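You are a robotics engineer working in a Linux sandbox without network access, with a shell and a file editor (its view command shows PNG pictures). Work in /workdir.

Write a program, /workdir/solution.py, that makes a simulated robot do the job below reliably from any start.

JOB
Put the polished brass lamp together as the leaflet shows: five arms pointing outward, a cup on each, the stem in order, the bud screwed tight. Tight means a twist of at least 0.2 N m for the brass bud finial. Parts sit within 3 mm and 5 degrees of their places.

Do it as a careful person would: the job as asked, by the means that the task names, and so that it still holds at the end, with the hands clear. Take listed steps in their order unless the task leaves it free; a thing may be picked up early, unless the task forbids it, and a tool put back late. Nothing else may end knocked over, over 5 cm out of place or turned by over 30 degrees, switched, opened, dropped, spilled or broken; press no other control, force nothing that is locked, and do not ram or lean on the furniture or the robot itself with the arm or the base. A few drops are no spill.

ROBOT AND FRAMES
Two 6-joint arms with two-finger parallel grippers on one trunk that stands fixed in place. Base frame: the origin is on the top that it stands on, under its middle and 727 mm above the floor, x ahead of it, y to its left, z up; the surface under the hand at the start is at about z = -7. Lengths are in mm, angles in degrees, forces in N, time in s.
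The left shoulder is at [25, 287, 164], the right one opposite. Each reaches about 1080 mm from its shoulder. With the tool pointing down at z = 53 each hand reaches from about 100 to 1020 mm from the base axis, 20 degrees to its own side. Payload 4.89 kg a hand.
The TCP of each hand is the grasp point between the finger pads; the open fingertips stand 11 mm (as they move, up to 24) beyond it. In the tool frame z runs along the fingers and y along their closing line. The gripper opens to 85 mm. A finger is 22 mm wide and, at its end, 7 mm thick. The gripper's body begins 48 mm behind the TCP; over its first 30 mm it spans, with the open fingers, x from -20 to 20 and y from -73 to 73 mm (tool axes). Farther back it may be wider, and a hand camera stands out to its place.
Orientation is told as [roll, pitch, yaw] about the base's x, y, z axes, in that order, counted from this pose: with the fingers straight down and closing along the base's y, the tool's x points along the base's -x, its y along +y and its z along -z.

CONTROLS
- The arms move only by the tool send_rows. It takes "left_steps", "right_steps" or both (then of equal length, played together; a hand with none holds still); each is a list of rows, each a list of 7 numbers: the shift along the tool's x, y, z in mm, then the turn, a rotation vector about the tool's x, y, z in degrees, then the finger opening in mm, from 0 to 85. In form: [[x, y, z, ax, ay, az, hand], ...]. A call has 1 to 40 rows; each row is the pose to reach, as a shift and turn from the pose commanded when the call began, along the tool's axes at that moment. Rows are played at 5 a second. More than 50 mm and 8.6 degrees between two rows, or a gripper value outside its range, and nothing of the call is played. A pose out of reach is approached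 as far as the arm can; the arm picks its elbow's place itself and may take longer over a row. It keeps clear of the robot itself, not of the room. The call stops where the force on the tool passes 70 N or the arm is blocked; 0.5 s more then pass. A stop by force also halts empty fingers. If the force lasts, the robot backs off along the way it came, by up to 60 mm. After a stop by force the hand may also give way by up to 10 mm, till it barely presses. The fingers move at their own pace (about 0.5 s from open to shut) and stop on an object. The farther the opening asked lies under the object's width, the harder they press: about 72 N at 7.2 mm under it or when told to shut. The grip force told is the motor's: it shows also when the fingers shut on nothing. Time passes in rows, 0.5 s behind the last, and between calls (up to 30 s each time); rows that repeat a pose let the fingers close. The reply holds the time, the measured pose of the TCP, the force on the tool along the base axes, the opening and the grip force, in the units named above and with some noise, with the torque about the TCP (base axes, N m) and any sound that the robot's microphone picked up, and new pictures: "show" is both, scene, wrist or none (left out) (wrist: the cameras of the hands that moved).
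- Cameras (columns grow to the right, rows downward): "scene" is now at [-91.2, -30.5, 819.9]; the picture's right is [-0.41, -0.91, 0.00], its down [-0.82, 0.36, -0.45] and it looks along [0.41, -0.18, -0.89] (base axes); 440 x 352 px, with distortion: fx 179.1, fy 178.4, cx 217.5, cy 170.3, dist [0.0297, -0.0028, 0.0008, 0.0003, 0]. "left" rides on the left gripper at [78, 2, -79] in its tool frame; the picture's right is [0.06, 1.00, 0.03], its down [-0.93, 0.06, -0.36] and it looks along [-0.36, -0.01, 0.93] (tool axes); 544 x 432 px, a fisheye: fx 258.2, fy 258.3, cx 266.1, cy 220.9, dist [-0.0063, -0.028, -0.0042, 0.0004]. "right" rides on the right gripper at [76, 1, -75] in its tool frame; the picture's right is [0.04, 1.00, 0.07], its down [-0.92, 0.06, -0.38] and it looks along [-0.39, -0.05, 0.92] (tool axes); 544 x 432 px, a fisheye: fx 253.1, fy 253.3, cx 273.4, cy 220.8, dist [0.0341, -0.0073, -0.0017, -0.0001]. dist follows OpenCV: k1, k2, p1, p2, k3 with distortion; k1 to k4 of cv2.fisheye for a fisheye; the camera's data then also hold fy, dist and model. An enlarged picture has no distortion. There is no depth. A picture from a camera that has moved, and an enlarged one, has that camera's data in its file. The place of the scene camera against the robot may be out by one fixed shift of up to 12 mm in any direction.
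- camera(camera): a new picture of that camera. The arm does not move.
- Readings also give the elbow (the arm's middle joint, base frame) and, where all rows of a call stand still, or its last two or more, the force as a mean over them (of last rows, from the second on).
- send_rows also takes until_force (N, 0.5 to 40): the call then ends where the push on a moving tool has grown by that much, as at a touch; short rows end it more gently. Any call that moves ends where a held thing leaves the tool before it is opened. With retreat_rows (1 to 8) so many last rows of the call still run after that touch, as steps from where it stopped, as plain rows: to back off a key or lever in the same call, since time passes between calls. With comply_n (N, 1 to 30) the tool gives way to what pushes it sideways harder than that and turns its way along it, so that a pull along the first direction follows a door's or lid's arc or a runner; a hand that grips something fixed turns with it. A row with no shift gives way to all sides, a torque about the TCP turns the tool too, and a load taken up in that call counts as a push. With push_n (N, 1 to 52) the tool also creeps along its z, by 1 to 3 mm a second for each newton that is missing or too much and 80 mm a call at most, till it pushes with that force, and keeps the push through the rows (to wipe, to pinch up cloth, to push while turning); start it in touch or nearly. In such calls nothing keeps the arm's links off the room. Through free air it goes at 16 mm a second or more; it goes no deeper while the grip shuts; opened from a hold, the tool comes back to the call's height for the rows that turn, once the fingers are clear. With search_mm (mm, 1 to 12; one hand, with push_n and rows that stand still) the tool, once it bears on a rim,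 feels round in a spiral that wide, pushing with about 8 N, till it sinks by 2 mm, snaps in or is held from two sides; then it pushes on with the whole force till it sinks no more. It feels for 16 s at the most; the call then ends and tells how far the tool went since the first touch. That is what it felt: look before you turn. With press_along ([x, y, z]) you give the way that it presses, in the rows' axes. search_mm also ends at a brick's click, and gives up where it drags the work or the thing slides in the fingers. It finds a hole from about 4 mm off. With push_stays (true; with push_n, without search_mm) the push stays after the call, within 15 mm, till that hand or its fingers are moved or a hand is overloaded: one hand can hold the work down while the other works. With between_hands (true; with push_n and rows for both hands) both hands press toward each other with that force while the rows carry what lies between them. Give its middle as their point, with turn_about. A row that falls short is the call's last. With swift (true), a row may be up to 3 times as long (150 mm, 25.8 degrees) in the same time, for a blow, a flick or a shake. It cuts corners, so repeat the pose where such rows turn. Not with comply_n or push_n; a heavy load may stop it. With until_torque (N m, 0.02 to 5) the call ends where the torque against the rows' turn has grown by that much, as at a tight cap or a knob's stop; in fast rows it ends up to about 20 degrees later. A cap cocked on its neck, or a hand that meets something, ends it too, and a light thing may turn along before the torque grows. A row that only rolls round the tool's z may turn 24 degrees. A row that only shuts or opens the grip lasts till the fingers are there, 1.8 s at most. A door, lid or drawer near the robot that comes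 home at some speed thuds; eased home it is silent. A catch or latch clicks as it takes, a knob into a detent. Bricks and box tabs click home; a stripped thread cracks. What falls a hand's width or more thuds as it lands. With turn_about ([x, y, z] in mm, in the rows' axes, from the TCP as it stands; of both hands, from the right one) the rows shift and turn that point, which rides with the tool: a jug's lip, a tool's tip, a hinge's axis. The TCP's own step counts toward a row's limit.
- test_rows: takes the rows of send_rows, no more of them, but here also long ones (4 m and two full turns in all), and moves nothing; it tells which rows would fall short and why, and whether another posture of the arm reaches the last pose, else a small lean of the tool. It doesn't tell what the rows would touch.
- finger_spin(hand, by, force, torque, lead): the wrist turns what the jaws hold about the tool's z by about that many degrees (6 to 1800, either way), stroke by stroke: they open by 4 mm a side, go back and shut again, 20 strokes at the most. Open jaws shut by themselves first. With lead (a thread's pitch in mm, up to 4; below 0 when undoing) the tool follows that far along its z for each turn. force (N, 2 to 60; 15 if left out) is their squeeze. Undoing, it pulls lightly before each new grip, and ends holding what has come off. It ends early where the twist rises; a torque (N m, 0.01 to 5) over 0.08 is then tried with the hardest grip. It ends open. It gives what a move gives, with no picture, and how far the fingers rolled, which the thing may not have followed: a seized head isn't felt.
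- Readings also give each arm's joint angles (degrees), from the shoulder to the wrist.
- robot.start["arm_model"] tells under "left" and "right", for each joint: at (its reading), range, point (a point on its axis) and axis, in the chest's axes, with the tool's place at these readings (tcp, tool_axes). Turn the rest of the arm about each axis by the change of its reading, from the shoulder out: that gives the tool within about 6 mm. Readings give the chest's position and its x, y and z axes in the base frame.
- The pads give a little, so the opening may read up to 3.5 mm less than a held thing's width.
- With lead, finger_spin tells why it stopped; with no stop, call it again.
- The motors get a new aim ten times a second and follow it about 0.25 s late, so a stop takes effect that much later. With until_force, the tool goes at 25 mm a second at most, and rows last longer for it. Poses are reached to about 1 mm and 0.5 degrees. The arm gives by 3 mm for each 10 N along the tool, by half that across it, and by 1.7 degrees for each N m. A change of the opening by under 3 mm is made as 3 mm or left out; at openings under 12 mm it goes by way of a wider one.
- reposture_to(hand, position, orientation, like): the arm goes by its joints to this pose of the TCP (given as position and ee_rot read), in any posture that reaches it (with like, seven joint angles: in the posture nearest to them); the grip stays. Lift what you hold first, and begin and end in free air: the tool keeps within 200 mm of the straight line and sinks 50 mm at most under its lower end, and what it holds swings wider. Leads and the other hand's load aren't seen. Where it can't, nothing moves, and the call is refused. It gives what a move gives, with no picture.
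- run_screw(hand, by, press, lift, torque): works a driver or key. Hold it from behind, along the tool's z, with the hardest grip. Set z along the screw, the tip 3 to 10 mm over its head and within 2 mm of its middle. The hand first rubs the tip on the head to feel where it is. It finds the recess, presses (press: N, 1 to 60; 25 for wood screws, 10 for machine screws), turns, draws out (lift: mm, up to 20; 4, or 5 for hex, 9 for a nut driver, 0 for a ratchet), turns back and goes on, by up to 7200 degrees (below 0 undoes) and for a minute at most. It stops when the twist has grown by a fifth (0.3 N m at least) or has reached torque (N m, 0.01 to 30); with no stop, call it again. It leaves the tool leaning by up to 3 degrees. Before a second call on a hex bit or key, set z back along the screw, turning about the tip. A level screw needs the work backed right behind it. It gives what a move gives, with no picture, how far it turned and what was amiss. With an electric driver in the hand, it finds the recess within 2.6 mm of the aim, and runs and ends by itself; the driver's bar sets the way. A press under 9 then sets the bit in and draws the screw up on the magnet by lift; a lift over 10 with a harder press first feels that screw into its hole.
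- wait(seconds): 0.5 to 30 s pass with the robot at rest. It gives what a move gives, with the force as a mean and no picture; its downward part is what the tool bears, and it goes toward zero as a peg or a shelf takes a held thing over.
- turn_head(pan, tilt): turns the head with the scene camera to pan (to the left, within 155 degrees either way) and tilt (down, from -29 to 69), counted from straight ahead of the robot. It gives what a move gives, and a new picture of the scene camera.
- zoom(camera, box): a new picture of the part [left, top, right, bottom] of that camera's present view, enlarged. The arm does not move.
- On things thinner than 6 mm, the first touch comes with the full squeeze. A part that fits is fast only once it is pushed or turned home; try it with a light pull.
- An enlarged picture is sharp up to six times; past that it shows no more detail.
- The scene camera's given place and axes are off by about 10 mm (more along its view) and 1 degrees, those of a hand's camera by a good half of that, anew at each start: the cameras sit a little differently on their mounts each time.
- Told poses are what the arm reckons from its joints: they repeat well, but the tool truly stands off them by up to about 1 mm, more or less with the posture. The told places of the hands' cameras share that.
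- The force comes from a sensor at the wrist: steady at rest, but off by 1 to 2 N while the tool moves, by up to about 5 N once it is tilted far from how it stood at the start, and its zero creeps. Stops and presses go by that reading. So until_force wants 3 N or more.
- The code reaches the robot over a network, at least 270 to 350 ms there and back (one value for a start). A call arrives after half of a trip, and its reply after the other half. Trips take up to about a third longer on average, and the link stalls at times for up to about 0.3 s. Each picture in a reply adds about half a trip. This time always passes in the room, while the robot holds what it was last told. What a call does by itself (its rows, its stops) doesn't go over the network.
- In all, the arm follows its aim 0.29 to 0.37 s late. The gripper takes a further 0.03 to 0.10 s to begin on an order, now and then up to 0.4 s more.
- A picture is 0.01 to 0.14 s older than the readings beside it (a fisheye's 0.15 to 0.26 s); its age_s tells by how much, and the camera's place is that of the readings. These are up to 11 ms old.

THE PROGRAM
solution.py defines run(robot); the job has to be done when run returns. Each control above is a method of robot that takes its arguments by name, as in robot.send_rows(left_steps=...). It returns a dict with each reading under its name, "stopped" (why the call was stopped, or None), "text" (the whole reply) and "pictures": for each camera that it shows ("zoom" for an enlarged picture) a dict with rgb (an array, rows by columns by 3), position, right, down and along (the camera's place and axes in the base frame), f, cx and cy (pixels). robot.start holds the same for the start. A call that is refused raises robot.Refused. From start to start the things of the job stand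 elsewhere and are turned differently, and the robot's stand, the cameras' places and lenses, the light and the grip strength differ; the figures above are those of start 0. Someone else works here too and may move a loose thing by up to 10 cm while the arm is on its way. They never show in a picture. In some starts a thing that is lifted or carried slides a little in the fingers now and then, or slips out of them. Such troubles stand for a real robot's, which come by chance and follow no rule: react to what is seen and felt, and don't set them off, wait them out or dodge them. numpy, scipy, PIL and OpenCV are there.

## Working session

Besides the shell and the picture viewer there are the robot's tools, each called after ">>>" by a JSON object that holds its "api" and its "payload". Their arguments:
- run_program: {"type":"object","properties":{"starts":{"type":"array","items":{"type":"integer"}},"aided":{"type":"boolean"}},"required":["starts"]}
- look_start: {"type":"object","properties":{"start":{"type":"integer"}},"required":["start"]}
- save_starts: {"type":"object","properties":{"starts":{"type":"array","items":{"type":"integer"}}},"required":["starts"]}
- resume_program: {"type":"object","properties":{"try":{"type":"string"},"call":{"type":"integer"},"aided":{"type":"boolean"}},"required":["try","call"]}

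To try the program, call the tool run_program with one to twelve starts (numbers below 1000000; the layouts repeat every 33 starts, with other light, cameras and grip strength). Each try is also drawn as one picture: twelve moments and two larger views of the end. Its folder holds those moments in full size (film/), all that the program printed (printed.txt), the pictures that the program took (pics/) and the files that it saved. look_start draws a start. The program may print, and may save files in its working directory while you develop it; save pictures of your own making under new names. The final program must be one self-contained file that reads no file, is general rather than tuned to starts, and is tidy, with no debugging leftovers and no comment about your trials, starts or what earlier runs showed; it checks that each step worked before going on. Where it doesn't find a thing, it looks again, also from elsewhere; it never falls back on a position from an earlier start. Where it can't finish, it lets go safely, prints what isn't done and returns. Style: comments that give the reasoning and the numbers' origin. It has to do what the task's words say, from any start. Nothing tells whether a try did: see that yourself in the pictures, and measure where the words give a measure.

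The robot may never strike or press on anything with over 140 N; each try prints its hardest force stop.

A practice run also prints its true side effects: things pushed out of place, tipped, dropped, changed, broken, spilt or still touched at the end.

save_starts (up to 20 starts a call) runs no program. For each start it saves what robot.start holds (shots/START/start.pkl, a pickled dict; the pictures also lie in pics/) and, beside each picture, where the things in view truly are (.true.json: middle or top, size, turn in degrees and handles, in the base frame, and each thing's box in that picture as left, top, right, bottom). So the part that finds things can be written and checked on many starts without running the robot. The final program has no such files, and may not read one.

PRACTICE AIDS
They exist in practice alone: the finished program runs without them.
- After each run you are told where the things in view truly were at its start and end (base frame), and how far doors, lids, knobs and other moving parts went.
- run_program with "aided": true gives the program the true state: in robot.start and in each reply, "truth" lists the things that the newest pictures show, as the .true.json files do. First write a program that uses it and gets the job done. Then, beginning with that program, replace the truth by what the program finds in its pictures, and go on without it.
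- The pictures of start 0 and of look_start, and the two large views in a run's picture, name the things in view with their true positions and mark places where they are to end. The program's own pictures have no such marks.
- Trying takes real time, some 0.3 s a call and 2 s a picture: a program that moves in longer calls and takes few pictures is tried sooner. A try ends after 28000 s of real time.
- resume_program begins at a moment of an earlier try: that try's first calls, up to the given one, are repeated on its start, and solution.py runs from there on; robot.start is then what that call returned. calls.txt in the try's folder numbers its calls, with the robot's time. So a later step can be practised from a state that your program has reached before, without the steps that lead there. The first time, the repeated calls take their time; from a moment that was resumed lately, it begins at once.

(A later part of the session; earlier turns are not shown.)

```bash
cd /workdir && cat src/40_rig.py
```

```text
# ----------------------------------------------------------------------------
# The workplace, and moving in it. The robot keeps clear only of itself, so
# every way is checked here against the furniture and all that has been seen.
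# ----------------------------------------------------------------------------

# The furniture is told in the bench frame, which is found from the mat: its origin lies
# in the mat's top, x runs across the mat to the back wall. Measured on rectified pictures.
MAT = Block((-150, -640, -9), (150, 180, 0))
TABLE = Block((-400, -1400, -80), (400, 545, -9))
RACK = Block((-135, -53, 0), (135, -27, 35))


def furniture(bench):
    def slope(name, foot, lean, low, high, margin):
        return Thing(Shape(name, [Block(low, high)]), bench @ pose(foot, rot(lean * EY)), margin)

    walls = [Block((400, -2000, -800), (900, 1000, 2000)), Block((-1200, -2000, -800), (-750, 1000, 2000)),
             Block((-1200, 545, -800), (900, 1000, 2000)), Block((-1200, -2000, -800), (900, -1400, 2000)),
             Block((100, -2000, 755), (400, 1000, 2000)),          # shelf
             Block((-300, -1190, -9), (-80, -860, 65))]            # a crumpled shirt
    return [Thing(Shape("table", [TABLE, MAT]), bench), Thing(Shape("rack", [RACK]), bench),
            slope("leaflet", (175, 0, -9), 19.4, (0, -100, 0), (200, 325, 320), 10),
            Thing(Shape("walls", walls), bench, 20),
            slope("brackets", (400, 0, 590), -56.6, (0, -1400, 0), (200, 545, 300), 5)]


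HEADROOM = 66    # mm over the mat: ways between places pass above any loose part, seen or not
BERTH = 12       # mm kept from everything on those ways
LEVERS = np.array([10, 10, 10, 6, 5, 2.5])   # mm that the hand moves for a degree of each joint, about
ROW_SHIFT, ROW_TURN = 46, 8                  # just under what one row may move


def strain(q):
    """A cost for joint angles within 30 degrees of their limits."""
    return 3 * np.maximum(30 - np.minimum(q - JOINT_LOW, JOINT_HIGH - q), 0).sum(-1)


def around(point, distances, elevations, headings=range(0, 360, 30)):
    """Places to look at a point from."""
    return np.array([point + d * rot(h * UP) @ rot(-e * EY) @ EX
                     for d in distances for e in elevations for h in headings])


# A straight way between a tool pose T and free air: `out` is the shift, q the joint angles along it.
Way = collections.namedtuple("Way", "cost T out q load opening")


class Trouble(Exception):
    """A step did not work out."""


class NoWay(Trouble):
    """An arm cannot get there."""


class Rig:
    """The robot with what it knows of its surroundings."""

    def __init__(self, robot):
        self.robot, self.reading = robot, robot.start
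        self.bench, self.room, self.things = np.eye(4), [], []
        self.headroom = ROD_TOP + 10   # until it is known where the rod stands
        self.hands = [Hand(self, side) for side in HANDS]
        self.hands[0].other, self.hands[1].other = self.hands[::-1]
        self.workers = list(self.hands)   # a hand whose camera cannot be calibrated only makes room
        self.random, self.whim = np.random.default_rng(0), 0   # `whim` shuffles the costs, to try a step another way
        self.lost_at = None               # where a part went missing

    def call(self, control, **arguments):
        try:
            reply = getattr(self.robot, control)(**arguments)
        except self.robot.Refused as refusal:
            raise Trouble(f"{control} was refused: {refusal}") from None
        if "left_position" in reply:
            self.reading = reply
        return reply

    def set_bench(self, bench, doubt=0):
        self.bench, self.room = bench, furniture(bench)
        for thing in self.room[1:]:
            thing.margin += doubt

    def face(self, point, eyes, costs=0, but=(), hands=None):
        """Brings the camera that gets there best to one of the eyes. Gives its hand, or None."""
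        options = [(*hand.vantage(point, eyes, costs, but), hand) for hand in hands or self.workers]
        for _, q, hand in sorted(options, key=lambda option: option[0]):
            with contextlib.suppress(NoWay):
                if q is not None:
                    hand.go([q])
                    return hand
        return None

    def zoom(self, camera, whole, point, radius):
        """An enlarged picture of a ball round a point. `whole` is the camera's present view."""
        middle = whole.project(point)
        half = max(radius * whole.scale(point), whole.size[0] / 12)   # no more detail past six times
        low, high = np.clip([middle - half, middle + half], 0, whole.size).round().astype(int)
        if np.any(high - low < half / 2):
            raise Trouble("the place is out of the camera's view")
        return self.call("zoom", camera=camera, box=[*map(int, low), *map(int, high)])["pictures"]["zoom"]


class Hand:
    def __init__(self, rig, side):
        self.rig, self.side, self.other = rig, side, None
        self.aim, self.opening = self.T, 85.0   # as last commanded
        self.held = None                        # a Thing in the tool's frame
        self.lens = rig.reading["pictures"][side]
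        self.camera, self.mount = inv(self.T) @ View(self.lens).told, np.eye(4)
        self.shoulder = Thing(Shape("shoulder", [Tube((0, 0, 0), (0, 0, 200), 90)]), pose(apply(MIRROR[side], SHOULDER)))

    def read(self, name):
        return np.array(self.rig.reading[f"{self.side}_{name}"], float)

    @property
    def T(self):
        return pose(self.read("position"),
                    Rotation.from_euler("xyz", self.read("ee_rot"), degrees=True).as_matrix() @ DOWN)

    @property
    def q(self):
        return np.delete(self.read("joint angles"), 2)   # the third reading is no real joint

    # --- Clearance

    def links(self, q, opening, load):
        """The balls round each link for joint angles. The last link has the fingers, and any balls in `load`."""
        tool = np.vstack([LINKS[-1], finger_balls(opening), *load])
        return [carried(f, rows) for f, rows in zip(link_frames(self.side, q), LINKS[:-1] + [tool])]

    def body(self, q=None, count=len(LINKS)):
        """So many links of this arm as an obstacle, as it stands or at all the given joint angles."""
        load = [np.r_[self.held.centre, self.held.shape.radius]] if self.held else []
        links = self.links(self.q if q is None else q, self.opening, load)[:count]
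        return Thing(Shape("robot arm", [Balls(np.concatenate(links, -2).reshape(-1, 4))]), margin=8)

    def obstacles(self, *but):
        return [t for t in self.rig.room + self.rig.things if t not in but] + [TRUNK, PEDESTALS[self.other.side]]

    def clearance(self, q, obstacles, opening, held=None):
        """For each row of joint angles: the least gap to the obstacles and to the arm itself
        (gaps over 60 mm count as 60), and the height of the lowest point over the mat."""
        if held:
            opening = max(opening, float(self.read("finger_gap")) * (held is self.held))
        links = self.links(q, opening, [np.pad(apply(held.T, held.shape.skin), ((0, 0), (0, 1)))] if held else [])
        body, outer = np.concatenate(links, 1), np.concatenate(links[2:], 1)
        least = np.full(len(q), 60.0)
        for thing, rows in [(t, body) for t in obstacles] + [(PEDESTALS[self.side], outer)]:
            near = norm(rows[..., :3] - thing.centre) - rows[..., 3] < thing.shape.radius + thing.margin + 60
            if near.any():
                gaps = np.full(near.shape, 60.0)
                gaps[near] = thing.distance(rows[near][:, :3]) - rows[near][:, 3]
                least = np.minimum(least, gaps.min(1))
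        for i, (inner, hand) in enumerate(zip(np.concatenate(links[:3], 1), links[-1][:, 4:])):
            # The hand's place against its own arm is well known, so a gap there counts threefold.
            least[i] = min(least[i], 3 * (cdist(inner[:, :3], hand[:, :3]) - inner[:, 3:] - hand[:, 3]).min())
        return least, (outer[..., 2] - outer[..., 3]).min(1) - self.rig.bench[2, 3]

    def leeway(self, q, obstacles, opening, held=None):
        """Clearance for ways between places, which also keep the headroom."""
        least, lowest = self.clearance(q, obstacles, opening, held)
        return np.minimum(least, lowest - self.rig.headroom)

    def way_to(self, poses, costs, opening, loads, rise, berth, part=None):
        """The cheapest Way to one of the tool poses that keeps `berth` mm from all but the ground, or None.

        `loads` are the part in the frame of each pose. The way leads straight up, by `rise` at least;
        if it is to pick up a `part`, it may lead back along the fingers instead.
        """
        q = joints_for(self.side, poses)
        crowding = np.maximum(450 - self.other.shoulder.distance(poses[:, :3, 3] - 200 * poses[:, :3, 2]), 0)
        costs = costs + strain(q) + 0.03 * norm((q - self.q) * LEVERS) + 0.3 * crowding \
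            + self.rig.random.uniform(0, self.rig.whim, len(q))
        order = np.argsort(costs)[:np.isfinite(costs).sum()]
        if not len(order):
            return None
        ground = self.rig.room[:2 if part and part.shape is BRANCH else 1]   # the table, and the rack
        others = self.obstacles(part, *ground) + [self.other.shoulder]
        order = order[self.clearance(q[order], ground, opening)[0] > 0.3]
        lengths, best = np.r_[0:30:7.5, 30:rise + 200:15], None
        for i, slant in itertools.product(order, range(2 if part else 1)):
            if best and costs[i] + 30 * slant >= best.cost or self.clearance(q[[i]], others, opening)[0] < berth:
                continue
            out = -poses[i, :3, 2] if slant else UP
            line = joints_for(self.side, pose(np.outer(lengths, out)) @ poses[i])
            line = line[:np.argmax(np.r_[np.isnan(line[:, 0]), True])]
            room = self.leeway(line, self.obstacles() + [self.other.shoulder], opening, loads[i])
            free = np.flatnonzero((room > BERTH) & (lengths[:len(line)] >= rise))
            if not len(free):
                continue
            line = line[:free[0] + 1]
            least = self.clearance(line, others, opening)[0].min()
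            if part:   # it may start in touch with a neighbour, but must not be lifted into anything
                least = min(least, 3 * self.clearance(line, others, opening, loads[i])[0].min() + 6)
            cost = costs[i] + 30 * slant + 1.5 * max(12 - least, 0) ** 2
            if least > berth and (not best or cost < best.cost):
                best = Way(cost, poses[i], lengths[free[0]] * out, line, loads[i], opening)
        return best

    # --- Moving

    def send(self, poses, **options):
        """Plays tool poses as rows. Gives why it was stopped, or None."""
        for first in range(0, len(poses), 40):
            steps = inv(self.aim) @ np.array(poses[first:first + 40])
            rows = np.c_[steps[:, :3, 3], rotvec(steps[:, :3, :3]), np.full(len(steps), self.opening)]
            stopped = self.rig.call("send_rows", **{f"{self.side}_steps": rows.round(3).tolist()})["stopped"]
            self.aim = self.T if stopped else self.aim @ steps[-1]
            if self.held and (self.read("finger_gap") < 3 or "left the tool" in (stopped or "")):
                name, self.rig.lost_at, self.held = self.held.shape.name, self.T[:3, 3], None
                raise Trouble(f"the {name} slipped out of the fingers")
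            if stopped:
                return stopped
        return None

    def follow(self, poses):
        """Plays poses that are expected to touch nothing, and checks the arrival."""
        stopped = self.send([*poses, poses[-1]])   # the arm lags by about a row
        if stopped:
            raise Trouble(f"the {self.side} arm was {stopped}")
        # Rows count from the commanded pose, which is not told. The tool sticks up to 0.5 mm off
        # it, so a reading corrects the reckoning only in part, unless the two are far apart.
        off = inv(self.aim) @ self.T
        off = np.r_[off[:3, 3], rotvec(off[:3, :3])]
        self.aim = self.T if norm(off) > 1.5 else nudge(self.aim, 0.25 * off)
        if norm(off) > 15:
            raise Trouble(f"the {self.side} arm fell short")

    def straight(self, goal, step, start=None):
        """Poses on the straight way to a goal, at most `step` mm apart."""
        start = self.aim if start is None else start
        way = inv(start) @ goal
        shift, turn = way[:3, 3], rotvec(way[:3, :3])
        share = np.linspace(0, 1, 2 + int(max(norm(shift) / step, norm(turn) / ROW_TURN)))[1:, None]
        return list(start @ pose(share * shift, rot(share * turn)))

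    def move(self, goal, step=30):
        self.follow(self.straight(goal, step))

    def feel(self, poses, force):
        """Plays poses on a straight line until the tool meets so many newtons. Gives the mm left to go."""
        goal, along = poses[-1], unit(poses[-1][:3, 3] - self.aim[:3, 3])
        stopped = self.send(poses, until_force=force)
        short = (goal - self.T)[:3, 3] @ along
        if "as much as was asked" in (stopped or ""):   # the commanded pose then stays on the line
            self.aim = pose(-short * along) @ goal
        return short

    def grip(self, opening):
        self.opening = float(opening)
        self.send([self.aim])
        return float(self.read("finger_gap"))

    def route(self, goal):
        """Corners of a free way in joint space: trees grown from both ends, then cut short."""
        start, obstacles, random = self.q, self.obstacles() + [self.other.body()], self.rig.random
        ends = np.array([start, goal])
        cramped = self.leeway(ends, obstacles, self.opening, self.held)

        def free_part(a, b):
            q = np.linspace(a, b, 2 + int(norm((b - a) * LEVERS) / BERTH))[1:]
            # Close to an end that is cramped itself, it is enough to gain room.
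            needed = np.minimum((cramped - 3 + 0.1 * cdist(q * LEVERS, ends * LEVERS)).min(1), BERTH)
            free = self.leeway(q, obstacles, self.opening, self.held) >= needed
            free &= ~np.isnan(joints_for(self.side, link_frames(self.side, q)[-1])[:, 0]) | (needed < BERTH) \
                | (norm((q - start) * LEVERS) < 60)
            return q[:np.argmin(np.r_[free, False])], free.all()

        def grow(tree, target):
            branch = min(tree, key=lambda b: norm((b[-1] - target) * LEVERS))
            q, reached = free_part(branch[-1], target)
            if reached or len(q) > 4:
                tree.append(branch + [target if reached else q[-3]])
            return reached

        trees = [[start]], [[goal]]
        for attempt in range(400):
            one, two = trees[attempt % 2], trees[1 - attempt % 2]
            if attempt:
                spread = min(60 + 6 * attempt, 500)   # try small detours first, upward ones above all
                detour = (random.normal(size=6) - (0, 0.7, 0.7, 0.8, 0, 0)) * spread / LEVERS
                grow(one, np.clip(start + random.random() * (goal - start) + detour, JOINT_LOW, JOINT_HIGH))
            if grow(two, one[-1][-1]):
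                break
        else:
            raise NoWay(f"no free way for the {self.side} arm")
        corners = trees[0][-1] + trees[1][-1][-2::-1]
        for _ in range(2 * (len(corners) > 2)):   # once from either end
            rest = [q for a, b in zip(corners, corners[1:]) for q in np.linspace(a, b, 4)[1:]]
            corners = corners[:1]
            while rest:
                far = next((i for i in range(len(rest) - 1, 0, -1) if free_part(corners[-1], rest[i])[1]), 0)
                corners, rest = corners + [rest[far]], rest[far + 1:]
            corners.reverse()
        return corners

    def travel(self, goal):
        """Goes to joint angles by a free way."""
        corners = self.route(goal)
        for a, b in zip(corners, corners[1:]):   # a call for each leg, as the arm would cut the corners
            fine = link_frames(self.side, np.linspace(a, b, 1000))[-1]
            steps = inv(fine[:-1]) @ fine[1:]
            rows = np.cumsum(np.maximum(norm(steps[:, :3, 3]) / ROW_SHIFT, norm(rotvec(steps[:, :3, :3])) / ROW_TURN))
            marks = np.linspace(0, rows[-1], 2 + int(rows[-1]))[1:-1]
            self.follow([*fine[np.searchsorted(rows, marks)], fine[-1]])

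    def make_room(self, q):
        """Parks the other arm clear of these joint angles of this one, unless it is so already."""
        other, swept = self.other, self.body(np.array([q[0], q[len(q) // 2], q[-1]]))
        if other.clearance(other.q[None], [swept], other.opening)[0][0] > 35:
            return
        # The tool points down throughout; the arm is more or less folded and turned aside.
        parks = np.array([(pan, lift, elbow, lift + elbow, 90, 0) for pan in range(-150, 151, 15)
                          for lift, elbow in ((0, 95), (-15, 112), (-30, 125), (-45, 110), (-45, 140), (-60, 125), (-20, 60), (0, 30), (20, 50))], float)
        parks = parks[other.leeway(parks, other.obstacles() + [self.body()], other.opening, other.held) > BERTH]
        room = other.clearance(parks, [Thing(swept.shape, margin=150)], other.opening)[0] + 140
        if not len(parks) or room.max() < BERTH:
            raise NoWay(f"the {other.side} arm cannot make room")
        other.travel(parks[np.argmax(room - 1000 * (room < BERTH) - 0.1 * norm((parks - other.q) * LEVERS))])

    def go(self, q):
        """Clears the room for a row of joint angles, and goes to the last of them."""
        self.make_room(q)
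        self.travel(q[-1])

    # --- Looking

    def fingers(self):
        """The hand's own parts that its camera sees."""
        gap = float(self.read("finger_gap"))
        pads = [Block((-11.5, y, fingertip(gap) - 38), (11.5, y + 8, fingertip(gap) + 0.5))
                for y in (gap / 2, -gap / 2 - 8)]
        rows = np.vstack([finger_balls(gap), LINKS[-1][LINKS[-1][:, 0] == 0]])
        return Thing(Shape("fingers", pads + [Balls(rows)]), self.T)

    def vantage(self, point, eyes, costs=0, but=()):
        """The cheapest (cost, joint angles) that put the camera at one of `eyes`, facing a point."""
        costs = costs + np.zeros(len(eyes))
        probes = point + np.vstack([np.zeros(3), 15 * np.eye(3)[:2], -15 * np.eye(3)[:2]])
        walls = [t for t in self.obstacles(*but) if t is not self.rig.room[0]] + [PEDESTALS[self.side]]
        costs += [600 * np.any([t.hides(eye, probes) for t in walls if t.distance(point) > 0], 0).mean() for eye in eyes]
        # The point is kept 10 degrees over the picture's middle, away from the fingers.
        rolls = pose(axes=rot(np.outer(np.arange(0, 360, 30), UP)) @ rot(-10 * EX)) @ inv(self.camera @ self.mount)
        q = joints_for(self.side, np.concatenate([pose(eye, axes_along(point - eye)) @ rolls for eye in eyes]))
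        costs = np.repeat(costs, len(rolls)) + 0.25 * norm((q - self.q) * LEVERS) + strain(q)
        order, obstacles = np.argsort(costs)[:np.isfinite(costs).sum()], self.obstacles() + [self.other.shoulder]
        for some in (order[i:i + 30] for i in range(0, len(order), 30)):
            for i in some[self.leeway(q[some], obstacles, self.opening, self.held) > BERTH]:
                if not self.body(q[i], 4).hides(eyes[i // len(rolls)], point[None])[0]:
                    return costs[i], q[i]
        return np.inf, None

    def look(self, point=None, radius=None, but=()):
        """The camera's whole view, or an enlarged one of a ball round a point."""
        if point is None:
            picture = self.rig.call("camera", camera=self.side)["pictures"][self.side]
        else:
            whole = View(self.lens)
            whole.T = self.T @ self.camera @ self.mount
            picture = self.rig.zoom(self.side, whole, point, radius)
        blockers = [Thing(t.shape, t.T) for t in self.rig.things + self.rig.room[1:3] if t not in but]
        if self.held and self.held not in but:
            blockers.append(Thing(self.held.shape, self.T @ self.held.T, 1))
        return View(picture, self.mount, blockers + [self.fingers(), self.body(count=4), self.other.body(), TRUNK, *PEDESTALS.values()])
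```

```bash
cd /workdir && cat src/50_find.py
```

```text
# ----------------------------------------------------------------------------
# Finding the mat, the foot and the loose parts.
# ----------------------------------------------------------------------------

MAT_MIDDLE, BRAID = (MAT.low + MAT.high) * (0.5, 0.5, 0), 6   # a light braid, 6 mm wide, hems the dark mat


def find_mat(views, guess, reach, turns, cell, slack):
    """The bench frame that lays the mat's outline best on the braid, and how much braid was seen.

    It looks `reach` mm round the guess; the views may disagree by `slack` mm.
    """
    sides = np.round(((MAT.high - MAT.low)[:2] - BRAID) / cell).astype(int)
    spare, beside = round(reach / cell), round(7 / cell) + 1
    ground = grid(*((np.arange(-spare, n + spare + 1) - n / 2) * cell for n in sides))
    frames = [guess @ pose(MAT_MIDDLE, rot(turn * UP)) for turn in turns]
    scores = np.zeros((len(views), len(turns), 2 * spare + 1, 2 * spare + 1), np.float32)
    for view, maps in zip(views, scores):
        green = np.log(view.rgb[..., 1].astype(np.float32) + 16)
        for frame, score in zip(frames, maps):
            uv = view.project(apply(frame, ground))
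            light, red = sample(green, uv), sample(view.channels[..., 1], uv) * view.within(uv)
            for axis, inward in itertools.product((0, 1), (1, -1)):
                # The braid is much lighter than the red mat on one side, and no darker than the table.
                inner, outer = (light - np.roll(light, -way * beside, axis) for way in (inward, -inward))
                braid = np.clip(np.minimum(inner, outer + 0.08) / 0.25, 0, 1) \
                    * np.clip(np.roll(red, -inward * beside, axis) / 0.15 - 1.3, 0, 1)
                run = np.cumsum(np.moveaxis(braid, axis, 0), 1)
                run = run[:2 * spare + 1] if inward > 0 else run[sides[axis]:]
                score += np.moveaxis(run[:, sides[1 - axis]:] - run[:, :2 * spare + 1], 0, axis) / (2 * sides.sum())
    window = np.array([1, round(slack / cell), round(slack / cell)])
    agreed = sum(ndimage.maximum_filter(s, 2 * window + 1) + 0.1 * s for s in scores)
    k, *shift = np.unravel_index(agreed.argmax(), agreed.shape)
    return frames[k] @ pose(np.r_[np.subtract(shift, spare) * cell, 0] - MAT_MIDDLE), agreed.max() / 1.1


TWO_ENDED = (BALL, COLUMN, COLLAR)   # these are the same either way up


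def attitudes(shape, sight):
    """The ways that a loose part may lie, about 15 degrees apart. `sight` points to the camera."""
    if shape is BRANCH:   # on either side; it rests on its plate's rim, which tips it by 3 degrees
        return [rot(turn * UP) @ rot(-3 * EY) @ rot(side * EX) for turn in range(0, 360, 10) for side in (90, -90)]
    return [axes_along(sight) @ rot(roll * UP) @ rot(aspect * EY)
            for aspect in range(0, 91 if shape in TWO_ENDED else 181, 15)
            for roll in np.linspace(0, 360, max(round(24 * np.sin(np.radians(aspect))), 1), endpoint=False)]


def height_over_ground(bench, points):
    p = into(bench, points)
    on_mat = np.all((p[..., :2] > MAT.low[:2]) & (p[..., :2] < MAT.high[:2]), -1)
    return p[..., 2] - np.where(on_mat, 0, TABLE.high[2])


def settled(bench, shape, T, eye):
    """The pose slid along the line of sight until the part rests on the mat or the table."""
    sight = eye - apply(T, shape.centre)
    for _ in range(2):
        T = pose(-sight / sight[2] * height_over_ground(bench, apply(T, shape.skin)).min()) @ T
    return T


def fit_lying(bench, shape, T, views, reaches=(3, 2, 1.5, 1, 0.7, 0.7), lean=10):
    """Refines the pose of a part that rests on the bench."""
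    for reach in reaches:
        T, support = fit(shape, settled(bench, shape, T, views[0].eye), views, [reach], (3, 3, 0.1, lean, lean, lean))
    return T, support


def proof(support):
    """How strongly edge points speak for a fit. Those of a wrong shape find about half the full support."""
    return support.sum() - 0.5 * len(support)


def share(support):
    """The mean support, marked down where only a few points are in view."""
    return support.sum() / (len(support) + 5)


def recognise(rig, view, place, radius, kinds, but=()):
    """The part that lies within `radius` of a place, as a Thing, or None if none is plain to see."""
    fits = []
    for shape in kinds:
        coarse = view.shrunk(place, 24 / min(shape.radius, 35))   # so that 15 degrees make a few pixels
        shifts = disc(radius, 1.5 / coarse.scale(place))
        poses = pose(place, np.array(attitudes(shape, view.eye - place))) @ pose(-shape.centre)
        guesses = [(T, 10) for score, T in sweep(coarse, shape, poses, shifts)[:5] if score > 0.3]
        if shape is not BRANCH:
            guesses += [(T, 0) for _, T in sweep(coarse, shape, [pose(place - shape.centre)], shifts)]
        for T, lean in guesses:
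            T, support = fit_lying(rig.bench, shape, T, [view], lean=lean)
            if all(t.distance(apply(T, shape.centre)) > 6 for t in rig.things if t not in but):
                fits.append((proof(support) + 3 * (not lean), lean, Thing(shape, T)))
    if not fits:
        return None
    _, lean, best = max(fits, key=lambda f: f[0])
    best.T, support = fit_lying(rig.bench, best.shape, best.T, [view], (2, 1, 0.7, 0.7), lean)
    rival = max([0] + [p for p, _, t in fits if t.shape is not best.shape and norm(t.centre - best.centre) < 20])
    in_view = view.part_in_view(best.shape, best.T)
    note("recognise", view, place=place, best=(best.shape.name, best.T), share=share(support), proof=proof(support), rival=rival, in_view=in_view)
    return best if share(support) > 0.64 and proof(support) > max(1.3 * rival, 15) and in_view > 0.65 else None


def glints(rig, view, spot):
    """Yields the places in a whole view that look like brass and are not explained, the plainest first."""
    cell, along = 2, np.arange(-330, 330, 2)
    plan = grid(along, along, -3) + into(rig.bench, spot) * (1, 1, 0)
    ground = apply(rig.bench, plan)
    rough = ground[1::3, 1::3]
    clear = good_sight(view, rough.reshape(-1, 3), 1.15).reshape(rough.shape[:2])
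    off_braid = np.abs(box_distance(plan[..., :2], MAT.low[:2], MAT.high[:2]) + 1) > 10
    flat = sample(view.channels, view.project(ground))
    gx, gy = (cv2.Sobel(flat, cv2.CV_32F, *d, scale=1 / 8) for d in ((1, 0), (0, 1)))
    known, tried = list(rig.things), np.zeros(ground.shape[:2], bool)
    for _ in range(10):
        for thing in set(rig.things) - set(known):
            clear &= ~thing.hides(view.eye, rough.reshape(-1, 3)).reshape(clear.shape)
        known = list(rig.things)
        mask = np.kron(ndimage.minimum_filter(clear, 5), np.ones((3, 3), np.float32))
        # A straight edge has slopes in one direction only; a part has them in all.
        xx, xy, yy = (cv2.GaussianBlur((a * b).sum(-1) * mask * off_braid, (0, 0), 12 / cell)
                      for a, b in ((gx, gx), (gx, gy), (gy, gy)))
        busy = np.sqrt(np.maximum((xx + yy) / 2 - np.hypot((xx - yy) / 2, xy), 0))
        # Brass has far more green than blue, unlike the mat, the braid and the robot.
        yellow = ndimage.maximum_filter(cv2.blur(flat[..., 2] * mask, (3, 3)), 15)
        score = busy * np.clip(4 * yellow - 1.2, 0, 1) * mask * ~tried
        peak = np.unravel_index(score.argmax(), score.shape)
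        if score[peak] < 0.025:
            return
        tried |= norm(ground - ground[peak]) < 30
        sight = view.eye - ground[peak]
        note("glint", None, score=score[peak], busy=busy[peak], yellow=yellow[peak])
        yield ground[peak] + sight / sight[2] * (14 - height_over_ground(rig.bench, ground[peak]))


def good_sight(view, points, stretch=1.0):
    """Which points are in view, near enough and from high enough to make out a part."""
    sight = view.eye - points
    good = (norm(sight) < 480 * stretch) & (angle(sight, UP) < 46 * stretch)
    good[good] = view.sees(points[good], 12)
    return good


STEM = (BELL, BALL, COLUMN, BOWL, COLLAR)
KIT = collections.Counter([*STEM, BUD] + 5 * [BRANCH, CUP])


def survey(rig, near=None, looks=16):
    """Looks over the bench until all parts of the kit are known; first `near` a place, if given."""
    cells = grid(np.arange(-390, 391, 20), np.arange(-1000, 531, 20), 8)
    far = MAT.distance(cells) if near is None else norm((cells - into(rig.bench, near))[..., :2])
    chance, cells = np.exp(-far / 80), apply(rig.bench, cells)
    for thing in rig.room[1:] + rig.things + [TRUNK, *PEDESTALS.values()]:
        chance *= np.minimum(thing.distance(cells), thing.distance(cells + 40 * UP)) > 5
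    for _ in range(looks):
        missing = KIT - collections.Counter(t.shape for t in rig.things)
        if not missing:
            return
        spot = cells.reshape(-1, 3)[np.argmax(ndimage.gaussian_filter(chance, 4) * chance ** 0.3)]
        eyes = around(spot, [300, 380], [58, 72])
        hand = rig.face(spot, eyes, rig.random.uniform(0, 60, len(eyes)))
        chance[norm(cells - spot) < (30 if hand else 100)] *= 0.1
        if not hand:
            continue
        whole = hand.look()
        note("whole", whole, spot=spot)
        seen = ndimage.binary_erosion(good_sight(whole, cells.reshape(-1, 3)).reshape(chance.shape))
        left = np.where(seen, 0.01, 1)
        for place in glints(rig, whole, spot):
            part = recognise(rig, hand.look(place, 70), place, 32, [k for k in KIT if k is not BRANCH or k in missing])
            if part:
                rig.things.append(part)
            else:   # worth a look from elsewhere
                left[norm(cells - place) < 40] = 0.5
        chance *= left


def fit_foot(view, guesses, radius, doubt=(10, 10, 10, 0.5, 0.5, 0)):
    """Finds the foot within `radius` of any of the guessed poses; gives its pose and share of support."""
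    best = sweep(view.shrunk(guesses[0][:3, 3], 0.6), PLAIN_FOOT, guesses, disc(radius, 2.5))
    T, support = fit(PLAIN_FOOT, best[0][1] if best else guesses[0], [view], (5, 4, 3, 2, 1.5, 1, 1), doubt)
    return pose(T[:3, 3], guesses[0][:3, :3]), share(support)


def turned_to_sockets(T, views):
    """The foot's pose turned about the rod so that its sockets lie on the seen ones."""
    def support(turned):
        return sum(edge_equations(view, SOCKETS, turned, 1.0)[3].sum() for view in views)

    return max((T @ pose(axes=rot(turn * UP)) for turn in range(-36, 36, 2)), key=support)


def spot_foot(rig):
    """Looks for the foot, wherever on the mat it stands. Gives its pose, the hand and its whole view."""
    guesses = pose(apply(rig.bench, grid(np.arange(-200, 201, 40), np.arange(-640, 181, 40)).reshape(-1, 3)))
    for offset in (0, 0, -200, 200):
        spot = apply(rig.bench, MAT_MIDDLE + offset * EY)
        eyes = around(spot, [450, 500], [66, 74])
        hand = rig.face(spot, eyes, rig.random.uniform(0, 60, len(eyes)))
        if hand:
            whole = hand.look()
            T = fit_foot(whole, guesses, 30)[0]
            T, seen = fit_foot(hand.look(apply(T, 60 * UP), 110), [T], 20)
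            note("spot", whole, T=T, share=seen)
            if seen > 0.5:
                return T, hand, whole
    raise Trouble("the foot was not found")


def calibrate(hand, foot):
    """Measures the foot's place and the camera's true place on the hand together, from four sides."""
    hub, views, places = apply(foot.T, 80 * UP), [], []
    home = heading(hand.shoulder.T[:3, 3] - hub)
    for elevation, turn in ((45, -70), (65, 0), (32, 30), (55, 100), (50, -30), (60, 60), (70, 180)):
        eyes = around(hub, [260], [elevation], home + turn + np.array([-20, 0, 20]))
        if len(views) < 4 and hand.rig.face(hub, eyes, 0, [foot], [hand]):
            view = hand.look(hub, 80, [foot])
            T, seen = fit_foot(view, [foot.T], 35)
            note("foot", view, T=T, share=seen)
            if seen > 0.5:
                views.append(view)
                places.append(T[:3, 3] - (view.eye - view.told[:3, 3]))
    if len(views) < 3:
        raise Trouble("the foot could not be seen from enough sides")
    # First the shifts alone: the foot stands where it was seen, plus the camera's shift.
    shifts = np.linalg.lstsq(np.vstack([np.c_[np.eye(3), -v.told[:3, :3]] for v in views]), np.ravel(places))[0]
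    T, mount = pose(shifts[:3], foot.T[:3, :3]), pose(shifts[3:])
    for reach in (4, 3, 2, 1.5, 1.2, 1, 0.7, 0.7):
        for view in views:
            view.T = view.told @ mount
        if reach == 1:
            T = turned_to_sockets(T, views)
        own, lens, offsets, support = map(np.concatenate, zip(*(edge_equations(v, FOOT, T, reach) for v in views)))
        step = solve(np.c_[own, lens], offsets, support / reach ** 2,
                     1 / np.array([20, 20, 20, 1e-3, 1e-3, 5, 10, 10, 10, 1, 1, 1]) ** 2)
        T, mount = nudge(T, step[:6], FOOT.centre), nudge(mount, step[6:])
    note("calibrated", None, side=hand.side, T=T, mount=mount, share=share(support))
    if share(support) < 0.6:
        raise Trouble("the views of the foot disagree")
    hand.mount, foot.T, foot.margin = mount, T, 0


def find_branches(rig):
    """Finds the branches that stand in the rack's five holes, whichever way they point."""
    middle = apply(rig.bench, (0, 0, 40))
    holes = [rig.bench @ pose((x, -40, 35.5)) for x in range(-112, 113, 56)]
    for _ in range(3):
        eyes = around(middle, [300], [55, 65])
        hand = holes and rig.face(middle, eyes, rig.random.uniform(0, 100, len(eyes)))
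        for hole in list(holes) if hand else []:
            view = hand.look(hole[:3, 3], 95)
            poses = [hole @ pose(axes=rot(turn * UP) @ rot(3 * EY)) for turn in range(0, 360, 90)]
            for _, T in sweep(view.shrunk(middle, 1.0), BRANCH, poses, disc(10, 1))[:1]:
                T, support = fit(BRANCH, T, [view], (3, 2, 1.5, 1, 0.7, 0.7), (3, 3, 0.3, 2, 2, 3))
                note("branch", view, T=T, off=into(hole, T[:3, 3]), share=share(support))
                if share(support) > 0.45:
                    rig.things.append(Thing(BRANCH, T))
                    holes = [h for h in holes if h is not hole]


def get_bearings(rig):
    """Finds the bench and the foot, and calibrates both hand cameras. Gives the foot."""
    views = [View(picture) for picture in rig.reading["pictures"].values()]
    bench, braid = find_mat(views, pose((350, 350, 4)), 560, np.arange(-48, 40, 2), 5, 15)
    rig.set_bench(bench, 25)
    for hand in rig.hands:   # up over the rod, wherever that is
        if hand.T[2, 3] < ROD_TOP + 70:
            hand.move(pose((ROD_TOP + 75 - hand.T[2, 3]) * UP) @ hand.T)
    T, hand, whole = spot_foot(rig)
    foot = Thing(FOOT, T, 20)
    rig.things, rig.headroom = [foot], HEADROOM
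    calibrate(hand, foot)
    whole.T, bench[2, 3] = whole.told @ hand.mount, foot.T[2, 3]
    bench, braid = find_mat([whole], bench, 45, np.arange(-3, 3.1, 0.25), 1.5, 0)
    note("bench", None, T=bench, braid=braid)
    rig.set_bench(bench)
    calibrate(hand.other, foot)
    return foot
```

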